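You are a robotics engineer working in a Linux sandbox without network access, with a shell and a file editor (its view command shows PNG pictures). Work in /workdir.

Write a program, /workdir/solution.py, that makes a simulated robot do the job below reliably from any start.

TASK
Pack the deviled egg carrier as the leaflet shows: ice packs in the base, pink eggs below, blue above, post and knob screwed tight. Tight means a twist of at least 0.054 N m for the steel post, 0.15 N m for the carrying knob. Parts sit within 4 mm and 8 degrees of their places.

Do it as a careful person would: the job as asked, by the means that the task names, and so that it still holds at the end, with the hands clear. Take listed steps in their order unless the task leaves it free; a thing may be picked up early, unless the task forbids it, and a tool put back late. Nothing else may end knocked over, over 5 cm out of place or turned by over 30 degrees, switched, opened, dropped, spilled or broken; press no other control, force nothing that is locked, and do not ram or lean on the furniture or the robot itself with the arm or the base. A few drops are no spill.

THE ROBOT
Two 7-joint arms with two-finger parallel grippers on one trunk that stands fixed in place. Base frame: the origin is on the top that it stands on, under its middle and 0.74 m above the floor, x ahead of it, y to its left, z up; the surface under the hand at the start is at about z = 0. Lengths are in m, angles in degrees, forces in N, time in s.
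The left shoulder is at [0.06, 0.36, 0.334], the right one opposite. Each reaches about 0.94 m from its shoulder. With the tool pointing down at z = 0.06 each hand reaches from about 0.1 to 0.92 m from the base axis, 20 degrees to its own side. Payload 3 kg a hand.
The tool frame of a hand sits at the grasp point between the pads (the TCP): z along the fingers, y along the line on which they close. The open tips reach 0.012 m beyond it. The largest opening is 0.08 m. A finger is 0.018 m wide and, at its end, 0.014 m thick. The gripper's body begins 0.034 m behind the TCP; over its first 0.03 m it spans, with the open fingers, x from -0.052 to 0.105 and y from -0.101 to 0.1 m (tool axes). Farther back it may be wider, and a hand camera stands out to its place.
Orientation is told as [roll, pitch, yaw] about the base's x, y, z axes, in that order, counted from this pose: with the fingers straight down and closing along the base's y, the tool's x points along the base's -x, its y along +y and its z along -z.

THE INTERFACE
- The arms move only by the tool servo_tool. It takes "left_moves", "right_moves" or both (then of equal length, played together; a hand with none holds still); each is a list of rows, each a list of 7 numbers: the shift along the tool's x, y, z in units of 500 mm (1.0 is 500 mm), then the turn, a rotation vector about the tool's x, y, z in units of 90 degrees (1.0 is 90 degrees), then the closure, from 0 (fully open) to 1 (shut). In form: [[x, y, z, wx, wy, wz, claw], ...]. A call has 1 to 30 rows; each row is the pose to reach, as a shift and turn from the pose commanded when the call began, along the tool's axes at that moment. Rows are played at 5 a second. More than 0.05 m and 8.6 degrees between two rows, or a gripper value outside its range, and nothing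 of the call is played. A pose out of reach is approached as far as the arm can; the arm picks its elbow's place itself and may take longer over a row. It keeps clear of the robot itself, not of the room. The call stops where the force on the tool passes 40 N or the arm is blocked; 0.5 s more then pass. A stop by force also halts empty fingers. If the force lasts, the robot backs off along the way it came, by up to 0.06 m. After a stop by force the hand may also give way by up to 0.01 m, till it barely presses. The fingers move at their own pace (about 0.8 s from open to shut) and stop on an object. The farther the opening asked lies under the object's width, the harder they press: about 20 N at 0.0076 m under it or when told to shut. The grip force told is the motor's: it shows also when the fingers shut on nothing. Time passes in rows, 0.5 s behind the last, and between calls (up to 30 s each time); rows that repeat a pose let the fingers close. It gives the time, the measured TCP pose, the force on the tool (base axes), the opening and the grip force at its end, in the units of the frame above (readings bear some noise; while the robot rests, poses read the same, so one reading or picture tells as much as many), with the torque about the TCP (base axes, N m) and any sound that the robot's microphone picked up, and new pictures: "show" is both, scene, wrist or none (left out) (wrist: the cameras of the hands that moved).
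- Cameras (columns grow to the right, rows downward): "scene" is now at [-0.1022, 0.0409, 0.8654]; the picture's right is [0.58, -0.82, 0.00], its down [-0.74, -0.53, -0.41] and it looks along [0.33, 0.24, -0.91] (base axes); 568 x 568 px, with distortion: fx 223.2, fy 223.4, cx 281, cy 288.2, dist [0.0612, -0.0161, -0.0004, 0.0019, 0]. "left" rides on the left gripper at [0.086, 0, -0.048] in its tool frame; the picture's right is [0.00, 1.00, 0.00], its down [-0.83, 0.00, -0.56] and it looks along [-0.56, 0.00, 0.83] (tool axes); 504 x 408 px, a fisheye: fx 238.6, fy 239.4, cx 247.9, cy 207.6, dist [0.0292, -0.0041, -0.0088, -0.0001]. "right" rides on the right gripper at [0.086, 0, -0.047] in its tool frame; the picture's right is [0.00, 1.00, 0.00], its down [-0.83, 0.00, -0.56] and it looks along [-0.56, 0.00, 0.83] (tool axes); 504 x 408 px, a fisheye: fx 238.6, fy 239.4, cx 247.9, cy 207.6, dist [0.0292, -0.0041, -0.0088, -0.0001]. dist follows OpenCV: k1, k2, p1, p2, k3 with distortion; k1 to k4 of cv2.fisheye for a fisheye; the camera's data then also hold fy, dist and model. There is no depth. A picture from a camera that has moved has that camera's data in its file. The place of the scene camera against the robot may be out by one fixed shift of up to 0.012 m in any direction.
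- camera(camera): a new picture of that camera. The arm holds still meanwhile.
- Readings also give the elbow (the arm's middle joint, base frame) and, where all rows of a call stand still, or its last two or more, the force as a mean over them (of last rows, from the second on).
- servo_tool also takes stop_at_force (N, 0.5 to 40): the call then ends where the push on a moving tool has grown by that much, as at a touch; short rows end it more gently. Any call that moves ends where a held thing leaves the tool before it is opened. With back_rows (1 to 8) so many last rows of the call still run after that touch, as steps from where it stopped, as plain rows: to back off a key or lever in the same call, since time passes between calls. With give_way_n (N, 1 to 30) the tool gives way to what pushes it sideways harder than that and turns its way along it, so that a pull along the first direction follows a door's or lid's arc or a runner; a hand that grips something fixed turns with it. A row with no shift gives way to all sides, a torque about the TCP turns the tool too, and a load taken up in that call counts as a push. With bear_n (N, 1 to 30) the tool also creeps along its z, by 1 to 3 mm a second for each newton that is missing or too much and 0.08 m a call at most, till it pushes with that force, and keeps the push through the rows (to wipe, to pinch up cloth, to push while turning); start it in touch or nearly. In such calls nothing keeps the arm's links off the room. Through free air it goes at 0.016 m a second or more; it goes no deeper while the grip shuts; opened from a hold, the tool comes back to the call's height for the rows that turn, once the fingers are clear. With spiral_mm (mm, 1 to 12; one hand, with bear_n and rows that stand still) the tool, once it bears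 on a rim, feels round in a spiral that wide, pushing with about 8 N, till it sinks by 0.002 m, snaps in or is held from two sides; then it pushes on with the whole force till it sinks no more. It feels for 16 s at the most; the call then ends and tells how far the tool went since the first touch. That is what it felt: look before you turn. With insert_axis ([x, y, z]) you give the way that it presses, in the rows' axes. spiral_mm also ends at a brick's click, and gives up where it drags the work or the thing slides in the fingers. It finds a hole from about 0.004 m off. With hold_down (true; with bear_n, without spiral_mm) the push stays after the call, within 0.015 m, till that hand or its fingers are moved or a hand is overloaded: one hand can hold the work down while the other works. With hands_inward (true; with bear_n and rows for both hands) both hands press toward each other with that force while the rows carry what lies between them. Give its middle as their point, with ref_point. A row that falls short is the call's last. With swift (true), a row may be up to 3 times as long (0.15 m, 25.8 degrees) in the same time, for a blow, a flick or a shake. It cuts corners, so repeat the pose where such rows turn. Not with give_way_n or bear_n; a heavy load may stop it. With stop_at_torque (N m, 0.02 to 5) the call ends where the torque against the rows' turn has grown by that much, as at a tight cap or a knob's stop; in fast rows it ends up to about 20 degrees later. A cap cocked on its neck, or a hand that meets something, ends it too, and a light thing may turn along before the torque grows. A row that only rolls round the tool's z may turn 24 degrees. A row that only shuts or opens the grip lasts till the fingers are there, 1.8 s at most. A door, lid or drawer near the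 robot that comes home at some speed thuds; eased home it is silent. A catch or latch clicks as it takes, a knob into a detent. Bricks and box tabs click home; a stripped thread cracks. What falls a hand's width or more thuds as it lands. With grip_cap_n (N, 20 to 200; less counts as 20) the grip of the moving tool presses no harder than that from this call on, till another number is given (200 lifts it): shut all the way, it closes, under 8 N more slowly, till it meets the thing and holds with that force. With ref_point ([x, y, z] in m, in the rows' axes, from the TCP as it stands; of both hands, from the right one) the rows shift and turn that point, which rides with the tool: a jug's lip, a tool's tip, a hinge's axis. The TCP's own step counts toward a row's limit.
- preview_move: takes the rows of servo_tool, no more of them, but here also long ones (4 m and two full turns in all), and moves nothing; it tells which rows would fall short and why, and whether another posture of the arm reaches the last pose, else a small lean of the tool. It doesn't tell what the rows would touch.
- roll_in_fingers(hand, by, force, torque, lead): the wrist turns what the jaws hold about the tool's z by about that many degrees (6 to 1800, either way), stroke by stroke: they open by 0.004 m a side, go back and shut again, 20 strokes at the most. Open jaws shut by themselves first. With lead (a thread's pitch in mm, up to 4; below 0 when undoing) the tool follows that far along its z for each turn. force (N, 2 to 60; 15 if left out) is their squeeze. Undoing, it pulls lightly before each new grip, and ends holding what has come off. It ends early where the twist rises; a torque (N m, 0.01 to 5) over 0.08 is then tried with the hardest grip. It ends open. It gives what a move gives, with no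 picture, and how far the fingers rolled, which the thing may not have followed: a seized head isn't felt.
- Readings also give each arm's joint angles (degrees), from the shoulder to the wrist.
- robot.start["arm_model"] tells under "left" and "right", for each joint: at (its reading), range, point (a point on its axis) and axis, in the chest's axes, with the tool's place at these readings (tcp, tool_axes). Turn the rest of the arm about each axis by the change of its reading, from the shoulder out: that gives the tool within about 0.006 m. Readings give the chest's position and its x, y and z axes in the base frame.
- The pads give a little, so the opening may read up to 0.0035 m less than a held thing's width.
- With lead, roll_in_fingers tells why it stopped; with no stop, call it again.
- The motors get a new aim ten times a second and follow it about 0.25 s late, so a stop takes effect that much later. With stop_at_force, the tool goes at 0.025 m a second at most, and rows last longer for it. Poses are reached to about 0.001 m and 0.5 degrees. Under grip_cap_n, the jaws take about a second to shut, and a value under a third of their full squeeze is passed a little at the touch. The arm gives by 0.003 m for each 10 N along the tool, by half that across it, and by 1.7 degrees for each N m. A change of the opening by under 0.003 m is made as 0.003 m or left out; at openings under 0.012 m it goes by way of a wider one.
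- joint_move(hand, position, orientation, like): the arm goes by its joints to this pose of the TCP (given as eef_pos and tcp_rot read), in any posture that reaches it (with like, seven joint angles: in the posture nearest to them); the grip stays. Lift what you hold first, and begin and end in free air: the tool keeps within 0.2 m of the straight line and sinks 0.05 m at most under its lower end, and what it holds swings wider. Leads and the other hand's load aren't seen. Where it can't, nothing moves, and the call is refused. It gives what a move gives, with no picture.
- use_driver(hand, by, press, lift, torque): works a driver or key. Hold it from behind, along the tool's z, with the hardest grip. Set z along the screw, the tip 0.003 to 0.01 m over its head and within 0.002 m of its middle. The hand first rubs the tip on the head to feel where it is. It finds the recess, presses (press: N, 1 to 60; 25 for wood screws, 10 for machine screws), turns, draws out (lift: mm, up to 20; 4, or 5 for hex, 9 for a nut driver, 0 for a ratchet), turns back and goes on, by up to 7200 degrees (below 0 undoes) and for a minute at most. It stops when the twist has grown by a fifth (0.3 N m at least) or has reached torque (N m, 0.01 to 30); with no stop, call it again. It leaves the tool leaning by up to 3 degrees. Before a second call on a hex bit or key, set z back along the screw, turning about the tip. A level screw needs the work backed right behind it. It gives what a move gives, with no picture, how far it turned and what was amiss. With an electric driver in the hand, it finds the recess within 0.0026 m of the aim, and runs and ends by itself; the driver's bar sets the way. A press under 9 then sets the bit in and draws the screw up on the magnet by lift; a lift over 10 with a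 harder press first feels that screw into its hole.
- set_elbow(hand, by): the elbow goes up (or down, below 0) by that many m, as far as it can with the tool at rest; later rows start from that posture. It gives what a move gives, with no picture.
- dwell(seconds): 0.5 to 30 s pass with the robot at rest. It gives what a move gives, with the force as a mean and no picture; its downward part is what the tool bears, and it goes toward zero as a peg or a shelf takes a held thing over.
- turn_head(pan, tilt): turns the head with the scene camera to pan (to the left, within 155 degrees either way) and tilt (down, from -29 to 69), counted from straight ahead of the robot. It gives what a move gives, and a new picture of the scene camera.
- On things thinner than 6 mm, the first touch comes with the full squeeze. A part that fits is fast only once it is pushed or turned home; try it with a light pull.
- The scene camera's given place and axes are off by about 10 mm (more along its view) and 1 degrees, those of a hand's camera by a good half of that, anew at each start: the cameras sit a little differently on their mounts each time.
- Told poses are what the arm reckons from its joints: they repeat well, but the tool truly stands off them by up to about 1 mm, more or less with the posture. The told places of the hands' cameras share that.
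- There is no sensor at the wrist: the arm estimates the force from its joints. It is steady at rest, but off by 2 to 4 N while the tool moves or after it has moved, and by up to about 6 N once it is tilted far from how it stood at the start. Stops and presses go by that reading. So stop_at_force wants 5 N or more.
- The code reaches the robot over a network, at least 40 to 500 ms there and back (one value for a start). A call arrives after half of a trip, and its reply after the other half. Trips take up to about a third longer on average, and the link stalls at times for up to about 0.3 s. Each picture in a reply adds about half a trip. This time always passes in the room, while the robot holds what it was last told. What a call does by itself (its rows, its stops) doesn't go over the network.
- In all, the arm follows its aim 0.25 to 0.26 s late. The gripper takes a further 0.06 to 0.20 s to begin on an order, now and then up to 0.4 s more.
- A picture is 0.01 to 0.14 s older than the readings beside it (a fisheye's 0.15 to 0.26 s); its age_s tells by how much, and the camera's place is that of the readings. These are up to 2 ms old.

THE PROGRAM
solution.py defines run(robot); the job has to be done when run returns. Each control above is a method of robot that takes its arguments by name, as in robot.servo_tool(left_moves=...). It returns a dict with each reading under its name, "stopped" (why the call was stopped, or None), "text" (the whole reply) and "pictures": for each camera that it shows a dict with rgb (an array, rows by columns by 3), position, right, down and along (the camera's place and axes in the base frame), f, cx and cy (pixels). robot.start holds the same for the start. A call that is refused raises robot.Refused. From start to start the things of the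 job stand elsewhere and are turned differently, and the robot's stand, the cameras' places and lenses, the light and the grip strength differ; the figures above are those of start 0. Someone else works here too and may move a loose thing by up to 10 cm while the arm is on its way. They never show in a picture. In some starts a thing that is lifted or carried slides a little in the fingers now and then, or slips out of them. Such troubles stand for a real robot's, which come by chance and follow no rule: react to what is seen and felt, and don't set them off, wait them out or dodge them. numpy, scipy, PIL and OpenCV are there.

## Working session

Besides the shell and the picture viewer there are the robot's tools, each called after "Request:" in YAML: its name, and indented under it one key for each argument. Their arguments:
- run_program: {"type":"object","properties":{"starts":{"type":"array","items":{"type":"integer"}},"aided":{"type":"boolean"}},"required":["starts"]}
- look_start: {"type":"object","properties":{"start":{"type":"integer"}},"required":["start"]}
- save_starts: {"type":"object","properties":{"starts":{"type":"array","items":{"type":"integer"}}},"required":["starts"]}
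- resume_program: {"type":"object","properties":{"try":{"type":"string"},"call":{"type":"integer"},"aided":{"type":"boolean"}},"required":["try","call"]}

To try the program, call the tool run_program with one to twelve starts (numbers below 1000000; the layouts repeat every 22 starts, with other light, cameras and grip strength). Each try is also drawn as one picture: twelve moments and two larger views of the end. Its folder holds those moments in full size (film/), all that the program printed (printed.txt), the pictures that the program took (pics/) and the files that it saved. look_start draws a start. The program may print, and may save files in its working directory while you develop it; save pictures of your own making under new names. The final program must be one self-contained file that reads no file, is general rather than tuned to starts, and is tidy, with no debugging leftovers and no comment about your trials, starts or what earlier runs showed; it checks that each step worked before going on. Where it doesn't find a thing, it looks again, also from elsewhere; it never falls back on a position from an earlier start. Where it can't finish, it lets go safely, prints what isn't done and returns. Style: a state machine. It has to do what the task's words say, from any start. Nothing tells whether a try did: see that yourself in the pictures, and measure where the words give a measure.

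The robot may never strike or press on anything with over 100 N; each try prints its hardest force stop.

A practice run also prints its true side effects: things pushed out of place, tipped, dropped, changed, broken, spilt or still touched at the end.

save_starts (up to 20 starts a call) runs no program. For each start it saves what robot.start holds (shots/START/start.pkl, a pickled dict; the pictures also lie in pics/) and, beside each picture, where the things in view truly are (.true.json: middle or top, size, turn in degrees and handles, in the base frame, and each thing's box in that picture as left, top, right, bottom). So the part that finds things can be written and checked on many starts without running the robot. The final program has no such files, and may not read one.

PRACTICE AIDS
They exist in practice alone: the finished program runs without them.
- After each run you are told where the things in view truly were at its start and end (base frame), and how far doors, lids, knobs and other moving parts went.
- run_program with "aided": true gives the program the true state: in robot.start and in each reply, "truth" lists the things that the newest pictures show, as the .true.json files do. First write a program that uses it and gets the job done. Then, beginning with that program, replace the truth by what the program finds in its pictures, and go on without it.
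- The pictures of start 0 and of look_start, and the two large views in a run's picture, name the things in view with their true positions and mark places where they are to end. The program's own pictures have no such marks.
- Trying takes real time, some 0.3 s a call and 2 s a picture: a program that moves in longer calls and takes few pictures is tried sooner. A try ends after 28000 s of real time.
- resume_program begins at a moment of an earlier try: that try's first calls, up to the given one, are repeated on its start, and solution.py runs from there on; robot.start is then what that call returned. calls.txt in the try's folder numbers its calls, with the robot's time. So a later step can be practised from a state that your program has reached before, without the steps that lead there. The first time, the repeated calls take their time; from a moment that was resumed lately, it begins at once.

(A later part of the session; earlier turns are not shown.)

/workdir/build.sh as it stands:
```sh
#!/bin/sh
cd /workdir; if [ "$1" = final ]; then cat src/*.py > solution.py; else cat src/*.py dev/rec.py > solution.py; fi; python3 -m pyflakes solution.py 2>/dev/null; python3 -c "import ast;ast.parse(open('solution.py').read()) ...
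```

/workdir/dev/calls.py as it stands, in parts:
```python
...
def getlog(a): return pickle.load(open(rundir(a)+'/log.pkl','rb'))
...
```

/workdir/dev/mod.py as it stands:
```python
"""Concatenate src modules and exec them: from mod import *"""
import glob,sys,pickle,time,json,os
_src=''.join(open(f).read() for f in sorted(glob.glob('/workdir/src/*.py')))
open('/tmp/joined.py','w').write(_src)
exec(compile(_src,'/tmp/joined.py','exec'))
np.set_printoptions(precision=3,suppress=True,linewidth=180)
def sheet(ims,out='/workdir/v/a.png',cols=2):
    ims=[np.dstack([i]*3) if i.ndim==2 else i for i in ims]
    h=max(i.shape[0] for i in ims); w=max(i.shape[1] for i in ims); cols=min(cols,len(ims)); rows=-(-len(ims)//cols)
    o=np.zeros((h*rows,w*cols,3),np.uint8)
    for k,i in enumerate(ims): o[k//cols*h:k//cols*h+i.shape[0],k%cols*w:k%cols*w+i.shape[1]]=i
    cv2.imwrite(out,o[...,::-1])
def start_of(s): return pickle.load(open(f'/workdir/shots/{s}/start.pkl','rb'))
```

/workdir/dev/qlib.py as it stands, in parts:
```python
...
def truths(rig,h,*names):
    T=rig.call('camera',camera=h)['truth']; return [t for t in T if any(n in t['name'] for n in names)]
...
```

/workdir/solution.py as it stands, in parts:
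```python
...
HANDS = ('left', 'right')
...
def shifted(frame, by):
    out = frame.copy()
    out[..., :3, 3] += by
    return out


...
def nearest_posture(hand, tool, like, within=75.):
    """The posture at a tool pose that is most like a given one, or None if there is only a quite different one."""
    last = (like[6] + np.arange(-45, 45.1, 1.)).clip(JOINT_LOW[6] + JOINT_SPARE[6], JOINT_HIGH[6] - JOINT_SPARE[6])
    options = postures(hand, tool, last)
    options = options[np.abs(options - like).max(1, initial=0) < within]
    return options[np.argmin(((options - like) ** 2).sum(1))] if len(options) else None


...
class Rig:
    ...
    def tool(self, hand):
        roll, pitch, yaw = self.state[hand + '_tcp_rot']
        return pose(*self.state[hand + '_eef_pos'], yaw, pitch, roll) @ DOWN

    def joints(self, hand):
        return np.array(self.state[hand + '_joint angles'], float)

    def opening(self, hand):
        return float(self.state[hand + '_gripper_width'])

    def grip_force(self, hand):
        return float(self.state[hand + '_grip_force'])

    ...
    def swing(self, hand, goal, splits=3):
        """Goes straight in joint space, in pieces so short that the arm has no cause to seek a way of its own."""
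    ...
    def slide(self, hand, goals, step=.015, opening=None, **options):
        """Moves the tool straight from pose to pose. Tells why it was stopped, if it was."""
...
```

```bash
cd /workdir; cat dev/rec.py dev/resume.py dev/qlib.py dev/q2.py dev/eggs.py dev/fits.py dev/calls.py; cat runs/033_start2/printed.txt | head -80
```

```text
class Recorder:
    """Development only: logs every call and reply, and every close fit."""
    def __init__(self, robot):
        import time
        self.r, self.start, self.Refused, self.log, self.t0, self.clock = robot, robot.start, robot.Refused, [('start', {}, robot.start)], time.time(), time.time
        self.fits, self.notes, self.marks = [], [], []
        if not all(h in (robot.start.get('pictures') or {}) for h in HANDS):
            pictures = {h: self.camera(camera=h)['pictures'][h] for h in HANDS}
            self.start = dict(self.dwell(seconds=.5), pictures=pictures); self.log[0] = ('start', {}, self.start)
    def __getattr__(self, name):
        def call(**k):
            try:
                reply = getattr(self.r, name)(**k)
            except self.Refused as e:
                self.log.append((name, k, str(e))); self.notes.append((len(self.log) - 1, 'refused ' + str(e)[:150])); raise
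            self.log.append((name, k, reply)); return reply
        return call
    def save(self, rig):
        import pickle, time
        cams = {n: (c.fix, c.wood) for n, c in rig.cameras.items()}
        pickle.dump(self.log, open('log.pkl', 'wb')); pickle.dump(dict(fits=self.fits, notes=self.notes, cams=cams, marks=self.marks), open('dev.pkl', 'wb'))
        open('notes.txt', 'w').write('\n'.join(f'{i:4d} {n}' for i, n in self.notes) + '\n')
        print('calls', len(self.log), 'real', round(self.clock() - self.t0), 'cpu', round(time.process_time()))


def snapshot(packer):
    t = packer.table; plain = lambda things: [dict(vars(x), kind=x.kind.name, frame=x.frame.tolist()) for x in things]
    return dict(walls=t.walls.tolist(), stands=np.array(t.stands).tolist(), clutter=np.array(t.clutter).tolist(), loose=plain(t.loose), stack=plain(t.stack),
                parked={h: j.tolist() for h, j in packer.parked.items()}, cams={n: (c.fix.tolist(), None if c.wood is None else c.wood.tolist()) for n, c in packer.rig.cameras.items()})


def restore(packer, s):
    kinds = {k.name: k for k in (BASE, PACK, TRAY, PINK, BLUE, POST, COVER, KNOB, BLOCK, BOARD)}
    made = lambda things: [Thing(**{k: v for k, v in dict(x, kind=kinds[x['kind']], frame=np.array(x['frame'])).items() if k in Thing.__dataclass_fields__}) for x in things]
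    t = packer.table = Table(np.array(s['walls'])); t.stands, t.clutter, t.loose, t.stack = s['stands'], s['clutter'], made(s['loose']), made(s['stack'])
    packer.parked.update({h: np.array(j) for h, j in s['parked'].items()}); packer.planner = Planner(t, packer.parked)
    for n, (fix, wood) in s['cams'].items(): packer.rig.cameras[n].fix, packer.rig.cameras[n].wood = np.array(fix), None if wood is None else np.array(wood)


def run(robot):
    import sys, traceback
    rec = Recorder(robot); packer = Packer(rec); G = globals(); plain = G['sighted']; look = packer.rig.look
    def looked(name):
        view = look(name); view.index = len(rec.log) - 1; return view
    def logged(thing, views, table, *a, **k):
        out = plain(thing, views, table, *a, **k)
        f = sys._getframe(1); f = f.f_back if f.f_code.co_name == 'look_for' else f
        rec.fits.append(dict(state=f.f_code.co_name, step=len(table.stack), held=packer.holding and packer.plan.thing is thing, kind=thing.kind.name, guess=thing.frame.copy(), views=[getattr(v, 'index', None) for v in views], args=a, kw=k, out=out,
                             others=[(t.kind.name, t.frame.copy()) for t in table.things([thing])]))
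        return out
    def say(words):
        rec.notes.append((len(rec.log) - 1, f'{packer.rig.state["time"]:5.0f} s  {words}'))
        if words.startswith(('trouble', 'not ', 'the carrier')): print(rec.notes[-1][1][:110])
    chosen = G['next_move']
    def moved(planner, joints):
        p, step = chosen(planner, joints)
        if p: say(f'PLAN {p.hand} {p.thing.kind.name} at {p.thing.frame[:3, 3].round(3)} lean {tilt_of(p.take.tool):.0f} width {p.grip.width:.3f} cost {p.cost:.1f} ' + ('' if step else f'to {p.put.tool[:2, 3].round(3)}'))
        return p, step
    choose = packer.choose
    def choose_():
        rec.marks.append((packer.rig.state['time'], snapshot(packer)))
        if len(packer.table.stack) >= G.get('STOP_AT', 99): return None
        return choose()
    choose_.__name__ = 'choose'
    packer.rig.look, G['sighted'], packer.say, G['next_move'], packer.choose = looked, logged, say, moved, choose_
    if 'RESUME' in G:
        restore(packer, G['RESUME']); packer.get_bearings = choose_
    try:
        G['probe'](packer) if 'probe' in G else packer.run()
    except Exception:
        rec.notes.append((len(rec.log) - 1, traceback.format_exc())); print(traceback.format_exc()[-600:])
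    finally:
        rec.save(packer.rig)
"""resume.py RUN TIME [STOP_AT] [probe file]: builds a solution that goes on from the last choose at or before that sim time."""
import sys,pickle,glob,os
d=sorted(glob.glob(f'/workdir/runs/*{sys.argv[1]}'))[-1]
t,s=[m for m in pickle.load(open(d+'/dev.pkl','rb'))['marks'] if m[0]<=float(sys.argv[2])+1][-1]
call=min((abs(float(l.split()[1])-t),-int(l.split()[0])) for l in open(d+'/calls.txt'))
os.system('/workdir/build.sh >/dev/null')
with open('/workdir/solution.py','a') as f:
    f.write(f'\nRESUME = {s!r}\n')
    if len(sys.argv)>3: f.write(f'STOP_AT = {sys.argv[3]}\n')
    if len(sys.argv)>4: f.write(open(sys.argv[4]).read())
print('try',os.path.basename(d),'call',-call[1],'time',t,'stack',len(s['stack']))


def st(rig,h,tag=''):
    s=rig.state; print(tag,round(s['time']),np.round(np.array(s[h+'_eef_pos'])*1000,1).tolist(),'F',s[h+'_ft_force'],f"w{s[h+'_gripper_width']*1000:.1f} g{s[h+'_grip_force']}",(s['stopped'] or '')[:60])
def truths(rig,h,*names):
    T=rig.call('camera',camera=h)['truth']; return [t for t in T if any(n in t['name'] for n in names)]
def tp(t): return pose(*t['centre'][:2],t['foot_top_z'][0],t['yaw'])
def rel(rig,h,name):
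    T=truths(rig,h,'base',name); b=[t for t in T if 'base' in t['name']][0]; B=tp(b)
    L=[t for t in T if name in t['name'] and np.hypot(*(np.array(t['centre'])-b['centre'])[:2])<.08]
    print('  base',b['centre'][:2],b['yaw'],[(((np.linalg.inv(B)@np.r_[t['centre'],1])[:3]*1000).round(0).tolist(),wrapped(t['yaw']-b['yaw'],180),t['tilt']) for t in L]); return B,L
def probe(packer):
    rig=packer.rig; h=min(HANDS,key=lambda h:rig.tool(h)[2,3]); C=lambda w:1-w/80
    row=lambda w,z=0:[0,0,z,0,0,0,C(w)]
    def call(rows,**k):
        t=rig.state['time']; r=rig.call('servo_tool',**{h+'_moves':rows},**k); return f"{rig.opening(h)*1000:.1f}/{rig.grip_force(h)}{'!' if r['stopped'] else ''}({rig.state['time']-t:.1f})"
    def dwell():
        rig.call('dwell',seconds=.5); return f"{rig.opening(h)*1000:.1f}/{rig.grip_force(h)}"
    r=rig.call('preview_move',**{h+'_moves':[row(54)]}); print(list(r),r['text'][:200])
    for w in (37.5,37,36.5,36,35.5):
        out=[]
        for n in range(8):
            call([row(54)]); out.append(call([row(w)])+' '+dwell()+' '+dwell())
        print(w,' | '.join(out))
    for k in range(3):
        out=[]
        for w0 in (80,70,60,50,42)*2:
            call([row(w0,-.004)]); out.append(f'{w0}:'+call([row(34.5,.004)]+[row(34.5,.004)]*k)+' '+dwell()+' '+dwell())
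        print(k,' | '.join(out))
import sys; sys.path.insert(0,'/workdir/dev')
from calls import *
for name in sys.argv[1:]:
    log=getlog(name); notes=pickle.load(open(rundir(name)+'/dev.pkl','rb'))['notes']
    for (i,n),(j,_) in zip(notes,notes[1:]):
        if 'PLAN' in n and ' egg' in n:
            h=n.split()[3]; out=[]; last=None; on=False; t=0
            for c in range(i+1,j+1):
                m,k,r=log[c]
                if isinstance(r,str) or m=='camera': continue
                w,g=r[h+'_gripper_width']*1000,r[h+'_grip_force']; ask=(1-k[h+'_moves'][-1][6])*80 if h+'_moves' in k else last
                if last and ask and ask<last-1 and r[h+'_eef_pos'][2]<.05: on=True
                if on and ask>last+1: break
                if on: out.append((f'>{ask:.1f}({r["time"]-t:.1f}s):' if abs(ask-last)>.2 else '')+f"{w:.1f}/{g}"+('!' if 'left the tool' in (r['stopped'] or '') else ''))
                last=ask; t=r['time']
            print(name[4:],i,h[0],'l'+n.split('lean ')[1].split()[0],' '.join(out[:6]),'SLIP' if 'slip' in _ else '')
"""fits.py RUN [filter]: the close fits of a run against the truth; replay(run, i) gives what is needed to redo one."""
import sys; sys.path.insert(0,'/workdir/dev')
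from data import *
from calls import rundir, getlog
NAME={v.name:k for k,v in KINDS.items()}; KIND={v.name:v for v in KINDS.values()}
def height(kind): return max(t[2] for t in kind.tiers)
def truth_of(log,i,kind,near):
    L=[t for t in log[i][2].get('truth') or [] if t['name']==NAME[kind.name]]
    return min(L,key=lambda t:np.linalg.norm(np.array(t['centre'])-near[:3,3])) if L else None
def err(kind,F,t):
    if F is None or t is None: return None
    c=(F@(0,0,height(kind)/2,1))[:3]; d=level(F)[:3,:3].T@(c-t['centre'])
    return np.r_[d*1000,wrapped(yaw_of(F)-t['yaw'],360/kind.turns) if kind.turns else 0,tilt_of(F),t['tilt']]
def fmt(e): return 'None' if e is None else '[%5.1f %5.1f %5.1f] yaw %5.1f tilt %4.1f/%4.1f'%tuple(e)
class Run:
    def __init__(s,name):
        s.dir=rundir(name); s.log=getlog(name); s.dev=pickle.load(open(s.dir+'/dev.pkl','rb')); s.fits=s.dev['fits']
        s.rig=Rig(Fake(s.log[0][2]))
        for n,(fix,wood) in s.dev['cams'].items(): s.rig.cameras[n].fix,s.rig.cameras[n].wood=fix,wood
    def view(s,i):
        for _,_,r in s.log[:i+1]: s.rig.state.update(r if isinstance(r,dict) else {})
        n,k,r=s.log[i]; v=s.rig.view_of(k['camera'],r['pictures'][k['camera']]); v.tool=s.rig.tool(k['camera']); v.index=i; return v
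    def table(s,f):
        T=Table(None); T.loose=[Thing(KIND[n],F) for n,F in f['others']]; return T
if __name__=='__main__':
    for name in sys.argv[1].split(','):
        R=Run(name)
        for j,f in enumerate(R.fits):
            i=f['views'][0] if f['views'] else None
            if i is None or len(f['views'])>1: continue
            kind=KIND[f['kind']]; t=truth_of(R.log,i,kind,f['guess'])
            line=f"{j:3d} c{i} s{f['step']} {f['state'][:6]:6s} {'held' if f['held'] else '    '} {f['kind']:9s} guess {fmt(err(kind,f['guess'],t))} | out {fmt(err(kind,f['out'],t))}"
            if len(sys.argv)<3 or all(w in line for w in sys.argv[2:]): print(line)
import sys; sys.path.insert(0,'/workdir/dev')
from mod import *
def rundir(a): return sorted(glob.glob(f'/workdir/runs/*{a}'))[-1]
def getlog(a): return pickle.load(open(rundir(a)+'/log.pkl','rb'))
def show(log,a,b):
    h='left'
    for i in range(a,min(b+1,len(log))):
        n,k,r=log[i]
        if isinstance(r,str): print(i,n,'REFUSED',r[:200]); continue
        if n=='camera': print(i,'cam'); continue
        h=k.get('hand') or (k.get('camera') if k.get('camera') in HANDS else None) or ('left' if 'left_moves' in k else 'right' if 'right_moves' in k else h)
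        ex=''
        if n=='servo_tool': m=k[h+'_moves']; ex=f"{len(m)}r {np.round(np.array(m[-1][:3])*500).astype(int).tolist()} w{(1-m[-1][6])*80:.0f} "+' '.join(f'{x[:4]}{y}' for x,y in k.items() if 'moves' not in x)
        g=lambda key:r[h+'_'+key]
        print(i,f"{r['time']:.0f}",n[:5],h[0],ex,'p',np.round(np.array(g('eef_pos'))*1000,1).tolist(),g('tcp_rot'),'F',g('ft_force'),f"w{g('gripper_width')*1000:.1f} g{g('grip_force')}",(r['stopped'] or '')[:70] if r.get('stopped') else '',[x[:80] for x in r['text'].split('\n') if not x.startswith(('left','right','chest','head','time','taken','hardest','stops so','stopped')) and x.strip()] or '')
if __name__=='__main__': show(getlog(sys.argv[1]),int(sys.argv[2]),int(sys.argv[3]))
['stopped', 'text', 'every row is in reach', 'truth', 'pictures'] every row is in reach
37.5 38.1/1.6(1.3) 37.8/0.9 37.8/0.9 | 37.8/1.8(1.2) 37.4/1.2 37.4/0.9 | 38.1/0.9(1.3) 38.1/0.8 38.1/0.9 | 37.4/1.5!(1.5) 37.4/1.4 37.4/1.7 | 38.1/1.7(1.2) 37.8/1.4 37.8/0.8 | 37.4/1.9!(1.6) 37.4/1.2 37.4/1.2 | 37.8/0.8(1.0) 37.8/0.5 37.8/1.8 | 37.1/1.8!(1.4) 37.1/1.3 37.1/1.7
37 37.4/1.5(1.1) 37.4/1.3 37.4/1.3 | 31.1/9.0!(1.4) 37.1/1.3 37.1/0.7 | 37.4/1.2(1.2) 37.4/1.3 37.4/0.6 | 36.4/2.2!(1.3) 36.4/1.1 36.4/1.3 | 36.4/2.0(1.1) 36.0/1.7 36.0/1.1 | 31.5/9.3!(1.5) 37.1/1.1 37.1/0.2 | 37.4/0.8(1.5) 37.4/1.0 37.4/0.5 | 37.4/0.6(1.7) 37.4/1.1 37.4/0.3
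36.5 36.7/1.1(1.1) 36.7/1.5 36.7/1.0 | 36.4/1.3(1.0) 36.4/1.1 36.4/0.4 | 36.7/1.0(1.3) 36.7/0.9 36.7/0.9 | 34.7/2.4!(1.3) 35.3/18.3 36.7/1.1 | 36.0/1.6!(1.4) 36.0/1.2 36.0/1.1 | 36.7/1.8(1.0) 36.4/1.2 36.4/1.1 | 36.7/1.4(1.0) 36.7/0.8 36.7/1.0 | 36.0/1.2!(1.2) 36.0/1.0 36.0/1.2
36 36.4/0.8(1.3) 36.4/0.4 36.4/0.2 | 36.0/0.7!(1.4) 36.0/1.4 36.0/1.5 | 36.7/1.0(1.1) 36.4/1.0 36.4/0.9 | 35.7/1.6!(1.4) 35.7/1.1 35.7/1.1 | 36.4/1.3(1.3) 36.4/0.9 36.4/1.3 | 36.0/0.9(1.0) 36.0/1.1 36.0/1.5 | 36.4/0.9(1.1) 36.4/0.8 36.4/0.6 | 35.7/1.4!(1.5) 35.7/2.0 35.7/1.3
35.5 31.1/12.3!(1.7) 36.0/1.2 35.7/1.4 | 34.7/1.1(1.5) 34.7/0.7 34.7/1.7 | 35.3/1.9(1.0) 35.0/1.8 35.0/1.2 | 35.3/1.8(1.1) 35.0/1.4 35.0/1.6 | 35.7/1.1(1.0) 35.7/0.6 35.7/1.0 | 36.0/1.0(1.3) 36.0/0.9 36.0/1.0 | 35.0/1.4!(1.4) 35.0/1.0 35.0/1.2 | 35.7/1.4(1.1) 35.3/1.0 35.3/0.5
0 80:35.0/2.3(1.3) 34.7/1.1 34.7/1.5 | 70:35.0/8.0(1.4) 34.3/0.8 34.7/1.5 | 60:35.0/0.8(1.4) 35.0/0.7 35.0/1.2 | 50:33.9/1.8!(1.4) 33.9/1.6 33.9/1.7 | 42:33.9/1.4!(1.4) 33.9/1.5 33.9/1.2 | 80:35.0/0.4(1.3) 34.7/0.8 34.7/1.2 | 70:33.9/1.8!(1.4) 33.9/1.0 33.9/1.0 | 60:34.7/1.1!(1.6) 34.7/1.1 34.7/0.8 | 50:35.0/0.9(1.4) 35.0/1.0 35.0/0.5 | 42:33.9/1.8!(1.4) 33.9/1.6 33.9/1.6
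1 80:35.0/2.0(1.1) 34.7/0.3 34.7/0.8 | 70:35.3/1.6(1.0) 34.7/0.1 29.0/9.4 | 60:34.7/1.6(1.1) 34.7/1.4 34.7/1.1 | 50:35.0/1.3(1.0) 35.0/1.0 35.0/0.2 | 42:34.3/1.8(1.1) 33.9/1.6 33.9/2.0 | 80:35.0/3.1(1.1) 34.3/1.0 34.3/1.1 | 70:35.0/1.8(1.1) 34.7/0.9 34.7/0.9 | 60:32.5/2.2!(1.4) 34.7/1.1 34.7/1.3 | 50:35.0/1.4(1.0) 35.0/0.9 35.0/0.8 | 42:34.3/2.0(1.1) 33.9/1.4 33.9/1.5
2 80:34.7/1.8(1.2) 34.7/0.9 34.7/1.6 | 70:35.0/0.9(1.3) 35.0/1.1 35.0/0.8 | 60:34.3/1.6!(1.5) 34.3/1.3 34.3/1.2 | 50:34.7/1.1(1.3) 34.7/1.2 34.7/1.8 | 42:32.5/3.0!(1.3) 34.7/2.6 35.0/1.0 | 80:35.0/1.7(1.3) 34.7/0.5 34.7/1.5 | 70:34.3/1.7!(1.4) 33.9/1.4 33.9/1.4 | 60:34.7/1.4(1.3) 34.7/0.7 34.7/0.4 | 50:35.3/1.2(1.2) 35.0/1.3 30.1/11.3 | 42:35.0/1.1(1.3) 35.0/1.3 35.0/0.7
calls 285 real 536 cpu 1
```

```bash
cd /workdir; cat > dev/q3.py <<'EOF'
def probe(packer):
    rig=packer.rig; h=min(HANDS,key=lambda h:rig.tool(h)[2,3]); C=lambda w:1-w/80
    row=lambda w,z=0:[0,0,z,0,0,0,C(w)]
    def call(rows,**k):
        t=rig.state['time']; r=rig.call('servo_tool',**{h+'_moves':rows},**k); return f"{rig.opening(h)*1000:.1f}/{rig.grip_force(h)}{'!' if r['stopped'] else ''}({rig.state['time']-t:.1f})"
    def dwell():
        rig.call('dwell',seconds=.5); return f"{rig.opening(h)*1000:.1f}/{rig.grip_force(h)}"
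    out=[]
    for d in (.5,1,1.4,1.6,2,2.8,-.5,-1,-1.4,-1.6,-2,-2.8):
        call([row(56)]); a=call([row(48)]); out.append(f'{d}: {a[:4]} '+call([row(48+d)])[:4])
    print('free',' | '.join(out))
    out=[]
    for d in (1,1.4,2,2.8):
        for _ in range(2):
            call([row(56,-.004)]); out.append(f'{d}: '+call([row(48,.002),row(48+d,.004)]))
    print('free incall',' | '.join(out))
    for w,d in ((37,1.4),(37,2.5),(38,0),(38.5,0)):
        out=[]
        for n in range(10):
            call([row(44,-.004)]); out.append(call([row(w,.002),row(w+d,.004)])+' '+call([row(w+d)]))
        print(w,d,' | '.join(out))
EOF
./build.sh; cat dev/qlib.py dev/q3.py >> solution.py
```

```text
1935 solution.py
```

Request:
resume_program:
  try: "031_start2"
  call: 135
  aided: true

```text
start 2: the program ran to its end; ended at 429 s after 175 calls; force stops 0; side effects: dc pink4 is still touched; picture: runs/034_start2/film.png
truly, at the start (base frame, m): carrier base middle [0.301, 0.44, 0.017], turned -91.0 degrees; ice pack middle [0.419, 0.423, 0.01], turned -95.0 degrees; ice pack middle [0.472, 0.421, 0.01], turned -91.0 degrees; egg tray middle [0.262, 0.26, 0.021], turned -77.0 degrees; pink deviled egg middle [0.162, 0.439, 0.016], turned 90.0 degrees; pink deviled egg middle [0.173, 0.528, 0.016], turned 75.0 degrees; pink deviled egg middle [0.521, 0.769, 0.016], turned 178.0 degrees; pink deviled egg middle [0.468, 0.667, 0.026], turned -164.0 degrees; egg tray middle [0.421, 0.267, 0.021], turned -90.0 degrees; blue deviled egg middle [0.087, 0.586, 0.016], turned -25.0 degrees; blue deviled egg middle [0.244, 0.655, 0.026], turned -43.0 degrees; blue deviled egg middle [0.294, 0.787, 0.016], turned -104.0 degrees; blue deviled egg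 middle [0.392, 0.572, 0.026], turned 45.0 degrees; clear cover middle [0.467, 0.051, 0.054], turned 119.0 degrees; steel post middle [0.245, 0.06, 0.066], turned -76.0 degrees; carrying knob middle [0.118, 0.176, 0.017], turned 164.0 degrees
truly, at the end (base frame, m): carrier base middle [0.411, 0.451, 0.017], turned -84.0 degrees; egg tray middle [0.262, 0.26, 0.021], turned -77.0 degrees; pink deviled egg middle [0.162, 0.439, 0.016], turned 90.0 degrees; pink deviled egg middle [0.521, 0.769, 0.016], turned 178.0 degrees; pink deviled egg middle [0.471, 0.667, 0.026], turned -166.0 degrees; egg tray middle [0.411, 0.451, 0.049], turned -83.0 degrees; blue deviled egg middle [0.392, 0.572, 0.026], turned 45.0 degrees; clear cover middle [0.467, 0.051, 0.054], turned 119.0 degrees; steel post middle [0.245, 0.06, 0.066], turned -76.0 degrees; carrying knob middle [0.118, 0.176, 0.017], turned 164.0 degrees; serving board middle [0.352, 0.63, 0.005], turned -90.0 degrees; leaflet middle [0.619, 0.428, 0.133], turned -90.0 degrees
free 0.5: 48.3 48.3 | 1: 48.3 48.3 | 1.4: 48.3 48.3 | 1.6: 48.3 48.3 | 2: 48.3 48.3 | 2.8: 48.3 51.4 | -0.5: 48.3 48.3 | -1: 48.3 48.3 | -1.4: 48.3 48.3 | -1.6: 48.3 45.1 | -2: 48.3 45.1 | -2.8: 48.3 45.1
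free incall 1: 49.3/0.1(1.6) | 1: 49.3/0.0(1.6) | 1.4: 49.7/0.0(1.6) | 1.4: 49.7/0.1(1.6) | 2: 49.7/0.1(1.6) | 2: 49.7/0.1(1.6) | 2.8: 50.8/0.1(1.6) | 2.8: 50.8/0.1(1.6)
37 1.4 38.8/0.0(1.6) 38.5/0.1(1.4) | 38.5/0.0(1.5) 38.5/0.6(0.9) | 38.8/0.4(1.6) 38.1/0.7(1.3) | 38.1/0.5(1.6) 38.1/0.6(0.8) | 38.5/0.8(1.5) 38.5/0.0(0.9) | 38.1/0.1(1.6) 38.5/0.5(0.8) | 38.1/1.0(1.6) 38.1/0.4(0.9) | 38.5/0.7(1.6) 38.5/0.5(0.8) | 38.5/0.0(1.6) 38.8/0.1(0.8) | 36.7/1.0(1.6) 36.7/1.7(0.8)
37 2.5 39.5/0.1(1.5) 39.9/0.0(0.9) | 39.9/0.2(1.6) 39.9/0.6(0.8) | 39.9/0.3(1.5) 39.9/0.3(0.9) | 37.4/1.4(1.2) 40.6/0.1(0.8) | 39.5/0.3(1.5) 39.5/0.2(0.8) | 39.9/0.2(1.5) 39.9/0.1(0.9) | 39.9/0.4(1.6) 39.9/0.3(0.8) | 39.9/0.0(1.5) 39.9/0.0(0.9) | 39.9/0.0(1.6) 39.9/0.2(0.8) | 40.6/0.1(1.6) 40.6/0.1(0.9)
38 0 38.1/0.6!(1.8) 38.1/1.2(0.8) | 38.5/1.4(1.0) 38.1/0.3(0.9) | 34.3/13.0(1.0) 38.5/0.6(0.9) | 38.1/0.1!(1.3) 37.8/0.1(1.4) | 38.1/0.9(1.1) 38.1/1.0(0.8) | 31.8/8.2(1.1) 38.5/0.8(0.8) | 37.1/1.5!(1.2) 37.1/1.1(0.9) | 38.5/0.5(1.1) 38.1/0.4(0.8) | 33.3/11.3(1.1) 38.5/0.1(0.8) | 37.1/1.2!(1.2) 37.1/1.3(0.9)
38.5 0 38.5/1.1(1.0) 38.1/0.5(0.9) | 38.8/1.1(1.1) 38.5/0.8(0.8) | 38.8/0.8(1.0) 38.8/0.9(0.9) | 37.4/2.1(1.0) 37.1/1.1(0.9) | 38.5/0.6(1.1) 38.1/0.3(0.8) | 38.8/0.5(1.0) 38.5/0.0(0.9) | 38.8/0.8(1.0) 38.8/0.4(0.9) | 37.4/2.5(1.1) 37.1/1.1(0.8) | 38.5/1.2(1.0) 38.1/0.0(0.9) | 38.8/1.2(1.1) 38.5/0.3(0.8)
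calls 176 real 334 cpu 1
```

```bash
cd /workdir; export OMP_NUM_THREADS=1; python3 dev/eggs.py 031_start0 031_start7 031_start18 031_start2 030_start7 029_start0 2>&1 | cut -c1-200; cat runs/032_start2/printed.txt | cut -c1-600 | head -30
```

```text
start0 317 l l0 >47.5(1.2s):48.6/2.3 48.5/1.7 >45.3(1.0s):46.2/3.1 46.0/3.0 46.0/3.1 46.0/3.4 
start0 440 l l0 >34.5(1.2s):35.5/2.5 35.5/2.4 35.5/1.9 >32.3(1.1s):33.6/4.1 33.6/4.0 33.6/4.5 
start0 457 l l0 >34.5(1.2s):35.9/2.7 35.7/2.4 35.7/2.4 35.7/1.9 35.7/2.6 
start0 472 l l0 >34.5(1.1s):36.1/2.2 33.3/1.2! >30.1(1.0s):29.8/0.1 SLIP
start0 508 l l0 >34.5(1.8s):35.2/1.3 >32.0(1.0s):32.9/3.5 32.9/2.6 32.9/3.3 32.9/2.7 32.9/3.8 
start0 527 l l30 >34.5(1.2s):35.9/2.2 34.0/0.1! >30.8(1.4s):31.0/0.0 SLIP
start0 563 l l30 >34.5(1.3s):35.2/2.1 >32.0(1.0s):33.3/4.3 33.1/4.0 33.1/3.8 33.1/3.7 33.1/4.3 
start7 60 r l3 >47.5(1.4s):46.2/3.1! 46.4/3.0 46.4/2.6 46.4/2.7 46.4/2.9 46.4/2.4 
start7 76 l l45 >47.5(1.3s):46.0/2.2! 46.0/3.5 46.0/3.6 46.0/2.9 46.0/3.2 46.0/3.2 
start7 223 l l0 >34.5(1.2s):34.9/3.0 35.1/2.9 35.1/3.6 35.1/3.3 35.1/3.1 
start7 239 r l0 >34.5(1.5s):34.0/4.1! 34.0/3.9 34.0/3.8 34.0/3.7 34.0/4.1 34.0/3.7 
start7 257 r l30 >34.5(1.1s):35.1/2.7 35.1/3.1 35.1/2.6 35.1/3.3 35.1/3.2 35.1/3.0 
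start7 363 r l0 >34.5(1.4s):35.1/2.7 35.1/2.6 35.1/2.6 35.1/3.0 35.1/2.6 35.1/2.6 
start7 379 l l0 >34.5(1.4s):35.3/2.7 35.3/3.0 35.3/2.9 35.3/2.7 35.3/3.0 35.3/2.7 
start7 397 r l30 >34.5(1.4s):35.1/2.9 35.1/3.0 35.1/3.2 35.1/3.0 35.1/2.6 35.1/3.6 
start7 415 l l15 >47.5(1.3s):47.9/1.9 >44.7(1.2s):38.4/11.5! 44.9/2.1 >41.7(1.3s):35.9/12.1! 41.6/0.2 41.6/0.0 SLIP
start7 459 l l15 >47.5(1.8s):47.5/0.1 >44.3(1.3s):43.3/1.5! >41.1(1.4s):40.9/2.1! >37.9(1.3s):33.0/14.4! 37.6/0.0 >34.4(1.4s):34.7/0.1 SLIP
start7 501 l l5 >35.5(1.5s):35.1/4.8 34.9/4.1! 34.9/4.1 34.9/4.1 34.9/4.4 34.9/4.7 
start7 521 l l0 >34.5(1.6s):33.4/4.2! 33.4/4.0 33.4/4.8 33.4/4.3 33.4/4.5 33.4/5.0 
start18 169 r l0 >34.5(1.3s):34.9/2.8 34.9/2.8 35.1/3.0 34.9/2.3 34.9/2.7 
start18 186 l l0 >34.5(1.2s):35.1/2.1 >31.9(1.1s):32.5/6.2 32.5/6.1 32.5/5.9 32.5/5.9 32.5/5.7 
start18 205 l l45 >34.5(1.1s):35.1/2.4 35.2/2.3 35.2/2.6 35.2/2.6 35.2/2.5 35.2/2.8 
start18 221 l l30 >47.5(1.4s):47.7/2.0! >44.5(1.1s):44.7/4.0 44.7/4.2 44.7/4.5 44.7/4.2 44.7/4.0 
start2 130 l l0 >34.5(1.1s):35.3/3.0 35.3/2.4 35.3/2.1 >32.1(1.0s):33.3/4.6 33.3/4.7 33.3/4.7 
start2 147 l l0 >34.5(1.0s):35.7/2.5 35.7/2.0 >32.5(0.9s):33.6/5.0 33.6/5.0 33.6/5.3 33.6/4.8 
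start2 164 l l30 >34.5(2.1s):29.7/11.2! 34.7/0.1 >31.5(1.4s):31.8/0.0 SLIP
start2 200 l l30 >34.5(1.0s):35.0/2.8 34.3/2.5! 34.3/2.3 34.3/1.9 34.3/2.6 34.3/2.2 
start2 221 l l15  
start2 261 l l15  
start2 300 l l15  
start2 339 l l45 >47.5(1.0s):48.3/2.4 48.3/1.8 >45.1(1.1s):45.8/3.4 45.8/3.2 45.8/3.1 45.8/3.4 
start2 358 l l0 >34.5(1.7s):29.7/10.5! 34.3/0.1 >31.1(1.4s):31.1/0.0 SLIP
start2 395 l l0 >34.5(1.1s):35.0/1.4 >31.8(1.0s):32.2/2.9 32.2/2.5 32.2/3.3 32.2/2.8 32.2/3.3 
Traceback (most recent call last):
  File "/workdir/dev/eggs.py", line 4, in <module>
    log=getlog(name); notes=pickle.load(open(rundir(name)+'/dev.pkl','rb'))['notes']
  File "/workdir/dev/calls.py", line 4, in getlog
    def getlog(a): return pickle.load(open(rundir(a)+'/log.pkl','rb'))
                                      ~~~~^^^^^^^^^^^^^^^^^^^^^^^^^^^
FileNotFoundError: [Errno 2] No such file or directory: '/workdir/runs/029_start0/log.pkl'
A36 36.0/2.2(1.4) 36.0/1.7 | 36.7/2.3(1.0) 36.7/1.9 | 36.7/1.7(1.3) 36.7/1.7 | 36.4/2.2(1.1) 36.4/2.0 | 36.0/2.6!(1.7) 36.0/2.6 | 36.7/2.3(1.3) 36.7/2.1
A34.5 35.0/3.0(1.6) 35.0/2.9 | 35.0/4.1(1.0) 34.7/1.2 | 35.3/1.2(1.0) 35.0/0.9 | 34.3/1.5!(1.6) 34.3/1.4 | 34.7/1.4(1.1) 34.7/1.0 | 34.3/2.7(1.0) 33.9/1.7
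A33 33.9/1.8(1.0) 33.9/1.7 | 33.6/2.6(1.2) 33.6/1.5 | 33.3/2.3(1.2) 33.3/2.1 | 33.3/2.8(1.1) 33.3/1.7 | 33.9/2.0(1.1) 33.9/2.2 | 33.6/1.6(1.3) 33.6/1.5
B 36.7/0.4(1.0) 33.6/1.8(1.1) 33.6/1.4 | 36.7/0.8(1.3) 33.6/2.1(1.0) 33.3/2.2 | 36.7/0.7(1.2) 33.3/2.0!(1.3) 33.3/1.5 | 36.7/0.8(1.0) 33.3/1.7!(1.3) 33.3/2.4 | 36.7/0.6(1.1) 33.3/1.6!(1.3) 33.3/2.0 | 36.7/0.1(1.0) 33.3/1.8!(1.3) 33.3/1.6
D 33.9/1.0(2.0) 33.9/2.0 | 28.3/10.5!(1.3) 33.9/1.2 | 31.5/2.7!(1.2) 33.3/0.0 | 33.9/1.1(2.0) 33.9/1.4 | 33.3/1.8!(1.5) 33.3/1.4 | 33.9/0.9(2.1) 33.9/1.1
E 33.3/1.4!(2.3) 33.3/1.4 | 33.3/1.3!(2.1) 33.3/1.8 | 33.9/1.1(2.1) 33.6/1.2 | 32.9/5.6(2.1) 33.9/1.4 | 33.3/1.2!(2.3) 33.3/1.3 | 33.3/2.0(1.8) 33.3/1.9
calls 118 real 278 cpu 1
```

```bash
cd /workdir; cat > dev/q4.py <<'EOF'
def probe(packer):
    rig=packer.rig; h=min(HANDS,key=lambda h:rig.tool(h)[2,3]); C=lambda w:1-w/80
    row=lambda w,z=0:[0,0,z/500,0,0,0,C(w)]
    def call(rows,**k):
        t=rig.state['time']; r=rig.call('servo_tool',**{h+'_moves':rows},**k); return f"{rig.opening(h)*1000:.1f}/{rig.grip_force(h)}{'!' if r['stopped'] else ''}"
    def egg():
        T=min(truths(rig,h,'pink'),key=lambda t:np.linalg.norm(np.array(t['centre'])-rig.tool(h)[:3,3]))
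        return f"{(np.linalg.inv(rig.tool(h))@np.r_[T['centre'],1]*1000)[:3].round(0).tolist()} t{T['tilt']} y{T['yaw']}"
    home=rig.tool(h); print(home[:3,3],egg())
    def back(w):
        rig.slide(h,[home],step=.008,opening=w/1000); call([row(54)])
    for w in (40.5,40,39.5,39):
        a=call([row(w)]); b=call([row(w,-10),row(w,-20)]); print('light',w,a,b,egg()); back(w)
    for w in (37.3,36.5,36,35):
        for n in range(3):
            call([row(40.5)]); call([row(40.5,-8),row(40.5,-16)]); a=call([row(w)]); b=call([row(w,z) for z in (4,8,12,16)]); e=egg(); c=call([row(w,-10),row(w,-20)])
            print('wedge',w,a,b,e,c,egg()); back(w)
    r=rig.call('roll_in_fingers',hand=h,by=-20,force=3,lead=-1.); print(r['stopped'],rig.opening(h),rig.grip_force(h),r['text'][-300:],egg())
    print(call([row(54)]),call([row(36)]))
EOF
./build.sh; cat dev/qlib.py dev/q4.py >> solution.py
```

```text
1935 solution.py
```

Request:
resume_program:
  try: "031_start2"
  call: 135
  aided: true

```text
start 2: the program ran to its end; ended at 369 s after 136 calls; force stops 0; side effects: dc pink4 broken; picture: runs/035_start2/film.png
truly, at the start (base frame, m): carrier base middle [0.301, 0.44, 0.017], turned -91.0 degrees; ice pack middle [0.419, 0.423, 0.01], turned -95.0 degrees; ice pack middle [0.472, 0.421, 0.01], turned -91.0 degrees; egg tray middle [0.262, 0.26, 0.021], turned -77.0 degrees; pink deviled egg middle [0.162, 0.439, 0.016], turned 90.0 degrees; pink deviled egg middle [0.173, 0.528, 0.016], turned 75.0 degrees; pink deviled egg middle [0.521, 0.769, 0.016], turned 178.0 degrees; pink deviled egg middle [0.468, 0.667, 0.026], turned -164.0 degrees; egg tray middle [0.421, 0.267, 0.021], turned -90.0 degrees; blue deviled egg middle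 [0.087, 0.586, 0.016], turned -25.0 degrees; blue deviled egg middle [0.244, 0.655, 0.026], turned -43.0 degrees; blue deviled egg middle [0.294, 0.787, 0.016], turned -104.0 degrees; blue deviled egg middle [0.392, 0.572, 0.026], turned 45.0 degrees; clear cover middle [0.467, 0.051, 0.054], turned 119.0 degrees; steel post middle [0.245, 0.06, 0.066], turned -76.0 degrees; carrying knob middle [0.118, 0.176, 0.017], turned 164.0 degrees
truly, at the end (base frame, m): carrier base middle [0.411, 0.451, 0.017], turned -84.0 degrees; egg tray middle [0.262, 0.26, 0.021], turned -77.0 degrees; pink deviled egg middle [0.162, 0.439, 0.016], turned 90.0 degrees; pink deviled egg middle [0.521, 0.769, 0.016], turned 178.0 degrees; pink deviled egg middle [0.471, 0.667, 0.023], turned -141.0 degrees; egg tray middle [0.411, 0.451, 0.049], turned -83.0 degrees; blue deviled egg middle [0.393, 0.572, 0.026], turned 45.0 degrees; clear cover middle [0.467, 0.051, 0.054], turned 119.0 degrees; steel post middle [0.245, 0.06, 0.066], turned -76.0 degrees; carrying knob middle [0.118, 0.176, 0.017], turned 164.0 degrees; serving board middle [0.353, 0.63, 0.005], turned -90.0 degrees; leaflet middle [0.619, 0.428, 0.133], turned -90.0 degrees
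[0.4689 0.6665 0.0292] [1.0, -0.0, 3.0] t0 y-164.0
light 40.5 40.3/0.0 40.6/0.4 [1.0, -0.0, 4.0] t0 y-164.0
light 40 38.1/0.9 41.3/0.1 [1.0, -0.0, 23.0] t0 y-164.0
light 39.5 39.5/0.8 39.5/0.5 [0.0, -0.0, 3.0] t0 y-164.0
light 39 38.1/1.2! 38.1/0.9 [-1.0, -0.0, 4.0] t0 y-164.0
wedge 37.3 31.8/0.7! 37.1/1.0 [-0.0, -0.0, 3.0] t0 y-168.0 37.1/0.7 [0.0, -0.0, 3.0] t0 y-168.0
wedge 37.3 37.1/0.0 37.8/1.8 [1.0, -2.0, 11.0] t21 y-168.0 37.1/0.0 [1.0, 10.0, 25.0] t1 y-168.0
wedge 37.3 37.1/0.1 37.8/0.9 [2.0, -0.0, 14.0] t3 y-157.0 37.1/0.0 [2.0, -0.0, 26.0] t1 y-157.0
wedge 36.5 36.0/0.0 36.0/0.4 [3.0, 0.0, 14.0] t1 y-155.0 36.0/0.0 [3.0, -0.0, 26.0] t1 y-156.0
wedge 36.5 36.0/0.0 36.4/0.3 [1.0, 0.0, 14.0] t1 y-156.0 36.0/0.0 [1.0, 1.0, 26.0] t1 y-156.0
wedge 36.5 36.0/0.1 36.4/0.3 [1.0, 0.0, 14.0] t0 y-156.0 36.0/0.1 [1.0, -0.0, 27.0] t1 y-156.0
wedge 36 36.4/0.1 36.4/0.1 [1.0, -0.0, 13.0] t0 y-156.0 36.4/0.1 [0.0, 0.0, 26.0] t1 y-156.0
wedge 36 36.4/0.1 36.4/0.2 [1.0, -1.0, 14.0] t1 y-155.0 36.4/0.1 [1.0, -0.0, 27.0] t1 y-155.0
wedge 36 36.4/0.1 36.4/0.0 [0.0, 0.0, 14.0] t1 y-155.0 36.4/0.1 [1.0, -0.0, 26.0] t1 y-155.0
wedge 35 35.3/0.1 35.3/0.4 [-2.0, -1.0, 14.0] t1 y-155.0 35.3/0.1 [-1.0, -0.0, 26.0] t1 y-155.0
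wedge 35 35.3/0.1 35.3/0.0 [-2.0, -0.0, 14.0] t1 y-155.0 35.3/0.1 [-2.0, 0.0, 27.0] t1 y-155.0
wedge 35 34.7/0.0 34.7/0.2 [-4.0, 1.0, 14.0] t1 y-155.0 34.7/0.0 [-4.0, 1.0, 27.0] t1 y-155.0
None 0.0318 0.1  0.0347
right_grip_force: 0.0
right_joint angles: [-20.0, -25.9, -0.9, 105.1, -0.3, 100.7, -21.0]
right_elbow: [-0.0001, -0.3401, 0.654]
chest position: [0.0, 0.0002, 0.3342]
chest axes: [[1.0, 0.0, 0.0], [0.0, 1.0, 0.0], [0.0, 0.0, 1.0]]
head pan, tilt: [35.6, 62.6]
fingers rolled: -20.0
strokes: 1 [-2.0, -0.0, 12.0] t0 y-141.0
53.6/0.1 35.7/0.2
calls 137 real 226 cpu 1
```

```bash
cd /workdir; export OMP_NUM_THREADS=1; python3 - <<'EOF'
import sys; sys.path.insert(0,'dev')
from calls import *
log=getlog('035_start2')
last=None
for i,(n,k,r) in enumerate(log):
    if n=='camera':
        T=[t for t in r['truth'] if 'pink' in t['name'] and abs(t['centre'][0]-.469)<.02]
        if T and i<60: print(i,{a:b for a,b in T[0].items() if a not in('name',)})
EOF
python3 dev/calls.py 031_start18 169 180 | cut -c1-170; sed -n 170,180p runs/031_start18/calls.txt
```

```text
1 {'centre': [0.468, 0.666, 0.026], 'size': [0.054, 0.041, 0.031], 'yaw': -164.0, 'tilt': 0, 'foot_top_z': [0.01, 0.041]}
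2 {'centre': [0.468, 0.666, 0.026], 'size': [0.054, 0.041, 0.031], 'yaw': -164.0, 'tilt': 0, 'foot_top_z': [0.01, 0.041]}
4 {'centre': [0.468, 0.666, 0.026], 'size': [0.054, 0.041, 0.031], 'yaw': -164.0, 'tilt': 0, 'foot_top_z': [0.01, 0.041]}
7 {'centre': [0.468, 0.666, 0.046], 'size': [0.054, 0.041, 0.031], 'yaw': -164.0, 'tilt': 0, 'foot_top_z': [0.031, 0.062]}
12 {'centre': [0.469, 0.666, 0.026], 'size': [0.054, 0.041, 0.031], 'yaw': -164.0, 'tilt': 0, 'foot_top_z': [0.01, 0.041]}
17 {'centre': [0.469, 0.666, 0.046], 'size': [0.054, 0.041, 0.031], 'yaw': -164.0, 'tilt': 0, 'foot_top_z': [0.03, 0.061]}
22 {'centre': [0.469, 0.666, 0.045], 'size': [0.054, 0.041, 0.031], 'yaw': -164.0, 'tilt': 0, 'foot_top_z': [0.03, 0.061]}
29 {'centre': [0.469, 0.666, 0.026], 'size': [0.054, 0.041, 0.031], 'yaw': -168.0, 'tilt': 0, 'foot_top_z': [0.01, 0.041]}
31 {'centre': [0.469, 0.666, 0.046], 'size': [0.054, 0.041, 0.031], 'yaw': -168.0, 'tilt': 0, 'foot_top_z': [0.03, 0.061]}
38 {'centre': [0.469, 0.665, 0.024], 'size': [0.054, 0.041, 0.031], 'yaw': -168.0, 'tilt': 21, 'foot_top_z': [0.001, 0.047]}
40 {'centre': [0.465, 0.676, 0.024], 'size': [0.054, 0.041, 0.031], 'yaw': -168.0, 'tilt': 1, 'foot_top_z': [0.009, 0.04]}
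47 {'centre': [0.468, 0.666, 0.021], 'size': [0.054, 0.041, 0.031], 'yaw': -157.0, 'tilt': 3, 'foot_top_z': [0.004, 0.038]}
49 {'centre': [0.467, 0.665, 0.023], 'size': [0.054, 0.041, 0.031], 'yaw': -157.0, 'tilt': 1, 'foot_top_z': [0.008, 0.039]}
56 {'centre': [0.467, 0.667, 0.02], 'size': [0.054, 0.041, 0.031], 'yaw': -155.0, 'tilt': 1, 'foot_top_z': [0.004, 0.036]}
58 {'centre': [0.467, 0.666, 0.023], 'size': [0.054, 0.041, 0.031], 'yaw': -156.0, 'tilt': 1, 'foot_top_z': [0.007, 0.039]}
169 cam
170 304 joint l  p [419.7, 329.7, 600.3] [0.0, 0.0, 0.0] F [0.9, -1.4, 0.9] w33.4 g0.1  
171 305 servo r 1r [0, 0, 0] w54  p [419.7, -500.3, 599.7] [-0.1, 0.1, 0.0] F [1.7, 0.7, -0.5] w54.3 g0.1  
172 308 joint r  p [615.4, -122.4, 400.3] [-0.5, 0.2, 37.0] F [1.0, 1.0, -0.1] w54.3 g0.2  
173 311 joint r  p [321.7, 284.4, 105.7] [-0.1, 0.1, 74.8] F [2.4, 0.7, -1.1] w54.3 g0.1  
174 cam
175 313 joint r  p [321.2, 286.1, 65.2] [-0.1, 0.0, 72.1] F [2.0, -0.2, -0.3] w54.3 g0.1  
176 315 servo r 3r [0, 0, 35] w54 stop7.0 p [321.0, 285.8, 31.1] [-0.1, 0.1, 71.6] F [1.3, 0.1, -0.4] w54.3 g0.0  
177 316 servo r 1r [0, 0, 0] w34  p [321.0, 285.8, 31.1] [-0.1, 0.1, 71.6] F [1.3, 0.2, -0.2] w34.9 g2.8  
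178 318 servo r 4r [0, 0, -40] w34  p [321.1, 285.2, 70.8] [-0.1, 0.1, 71.6] F [1.1, 0.0, -1.0] w34.9 g2.8  
179 319 joint r  p [318.6, 190.3, 99.1] [-0.1, -0.1, 91.8] F [1.6, 0.3, -0.1] w35.1 g3.0  
180 cam
170 303.9 s joint_move
171 305.2 s servo_tool
172 308.0 s joint_move
173 310.8 s joint_move
174 311.0 s camera
175 312.9 s joint_move
176 314.9 s servo_tool
177 316.2 s servo_tool
178 317.6 s servo_tool
179 319.1 s joint_move
180 319.3 s camera
```

```bash
cd /workdir; cat > dev/q5.py <<'EOF'
def probe(packer):
    rig=packer.rig; h=min(HANDS,key=lambda h:rig.tool(h)[2,3]); C=lambda w:1-w/80
    row=lambda w,z=0:[0,0,z/500,0,0,0,C(w)]
    def call(rows,**k):
        t=rig.state['time']; r=rig.call('servo_tool',**{h+'_moves':rows},**k); return f"{rig.opening(h)*1000:.1f}/{rig.grip_force(h)}{'!' if r['stopped'] else ''}"
    def egg():
        T=min(truths(rig,h,'pink'),key=lambda t:np.linalg.norm(np.array(t['centre'])-rig.tool(h)[:3,3]))
        return f"{(np.linalg.inv(rig.tool(h))@np.r_[T['centre'],1]*1000)[:3].round(1).tolist()} t{T['tilt']}"
    home=rig.tool(h); q=rig.joints(h); print(home[:3,3],egg())
    for w in (40.3,39.8,39.3):
        a=call([row(w)]); ww=rig.opening(h)*1000; b=call([row(ww,-10),row(ww,-20)]); out=[a,b,egg()]
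        if abs(float(out[-1].split(',')[2].split(']')[0]))<12:
            for n in range(3):
                for d in ((0,0,.08),(.0,-.08,.1),(0,0,.02)):
                    rig.swing(h,nearest_posture(h,shifted(home,d),q))
                rig.call('dwell',seconds=4); out.append(f"{rig.state['time']:.0f}s "+egg())
        print('carry',w,' | '.join(out))
        rig.slide(h,[home],step=.008,opening=rig.opening(h)); call([row(54)])
    out=[]
    for n in range(50):
        out.append(call([row(39.3)])); call([row(52)])
    print(' '.join(out))
EOF
./build.sh; cat dev/qlib.py dev/q5.py >> solution.py
```

```text
1935 solution.py
```

Request:
resume_program:
  try: "031_start18"
  call: 176
  aided: true

```text
start 18: the program ran to its end; ended at 466 s after 134 calls; force stops 0; side effects: none; picture: runs/036_start18/film.png
truly, at the start (base frame, m): carrier base middle [0.297, 0.145, 0.017], turned -90.0 degrees; ice pack middle [0.407, 0.127, 0.01], turned -86.0 degrees; ice pack middle [0.476, 0.16, 0.01], turned -97.0 degrees; egg tray middle [0.287, -0.019, 0.021], turned -91.0 degrees; pink deviled egg middle [0.414, 0.466, 0.016], turned 43.0 degrees; pink deviled egg middle [0.322, 0.285, 0.026], turned -107.0 degrees; pink deviled egg middle [0.202, 0.267, 0.026], turned -174.0 degrees; pink deviled egg middle [0.23, 0.478, 0.016], turned -80.0 degrees; egg tray middle [0.435, -0.035, 0.021], turned -90.0 degrees; blue deviled egg middle [0.156, 0.115, 0.016], turned -62.0 degrees; blue deviled egg middle [0.299, 0.36, 0.026], turned -102.0 degrees; blue deviled egg middle [0.529, 0.466, 0.016], turned 138.0 degrees; blue deviled egg middle [0.15, 0.199, 0.016], turned -3.0 degrees; clear cover middle [0.503, -0.257, 0.054],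 turned 87.0 degrees; steel post middle [0.195, -0.267, 0.066], turned -83.0 degrees; carrying knob middle [0.325, -0.229, 0.017], turned 109.0 degrees
truly, at the end (base frame, m): carrier base middle [0.358, 0.151, 0.017], turned -88.0 degrees; egg tray middle [0.357, 0.152, 0.049], turned -88.0 degrees; pink deviled egg middle [0.414, 0.466, 0.016], turned 43.0 degrees; pink deviled egg middle [0.316, 0.271, 0.026], turned -110.0 degrees; pink deviled egg middle [0.202, 0.267, 0.026], turned -174.0 degrees; pink deviled egg middle [0.23, 0.478, 0.016], turned -80.0 degrees; egg tray middle [0.435, -0.035, 0.021], turned -90.0 degrees; blue deviled egg middle [0.156, 0.115, 0.016], turned -62.0 degrees; blue deviled egg middle [0.299, 0.36, 0.026], turned -102.0 degrees; blue deviled egg middle [0.529, 0.466, 0.016], turned 138.0 degrees; blue deviled egg middle [0.15, 0.199, 0.016], turned -3.0 degrees; clear cover middle [0.503, -0.257, 0.054], turned 87.0 degrees; steel post middle [0.195, -0.267, 0.066], turned -83.0 degrees; carrying knob middle [0.325, -0.229, 0.017], turned 109.0 degrees; serving board middle [0.33, 0.322, 0.005], turned -93.0 degrees; leaflet middle [0.618, 0.143, 0.133], turned -89.0 degrees
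[0.3211 0.2858 0.0312] [0.5, -1.1, 5.2] t0
carry 40.3 40.4/0.8 | 40.4/1.0 | [0.7, -0.2, 6.2] t0 | 328s [11.9, -4.7, 25.5] t0 | 337s [11.4, -4.8, 25.3] t0 | 345s [11.9, -4.6, 25.4] t0
carry 39.8 39.3/0.2 | 39.3/0.0 | [15.2, -0.1, 25.5] t0
carry 39.3 39.3/0.1 | 39.3/0.1 | [15.3, -0.3, 25.0] t0
39.3/0.1 39.3/0.0 39.3/0.0 39.3/0.1 39.3/0.0 39.3/0.0 39.3/0.0 39.3/0.0 39.3/0.0 39.3/0.1 39.3/0.1 39.3/0.0 39.3/0.2 39.3/0.0 39.3/0.0 39.3/0.0 39.3/0.1 39.3/0.0 39.3/0.0 39.3/0.1 39.3/0.0 39.3/0.1 39.3/0.1 39.3/0.0 39.3/0.1 39.3/0.0 39.3/0.1 39.3/0.0 39.3/0.0 39.3/0.1 39.3/0.0 39.3/0.0 39.3/0.1 39.3/0.1 39.3/0.1 39.3/0.0 39.3/0.0 39.3/0.0 39.3/0.1 39.3/0.0 39.3/0.0 39.3/0.1 39.3/0.1 39.3/0.1 39.3/0.0 39.3/0.0 39.3/0.0 39.3/0.1 39.3/0.0 39.3/0.1
calls 135 real 157 cpu 1
```

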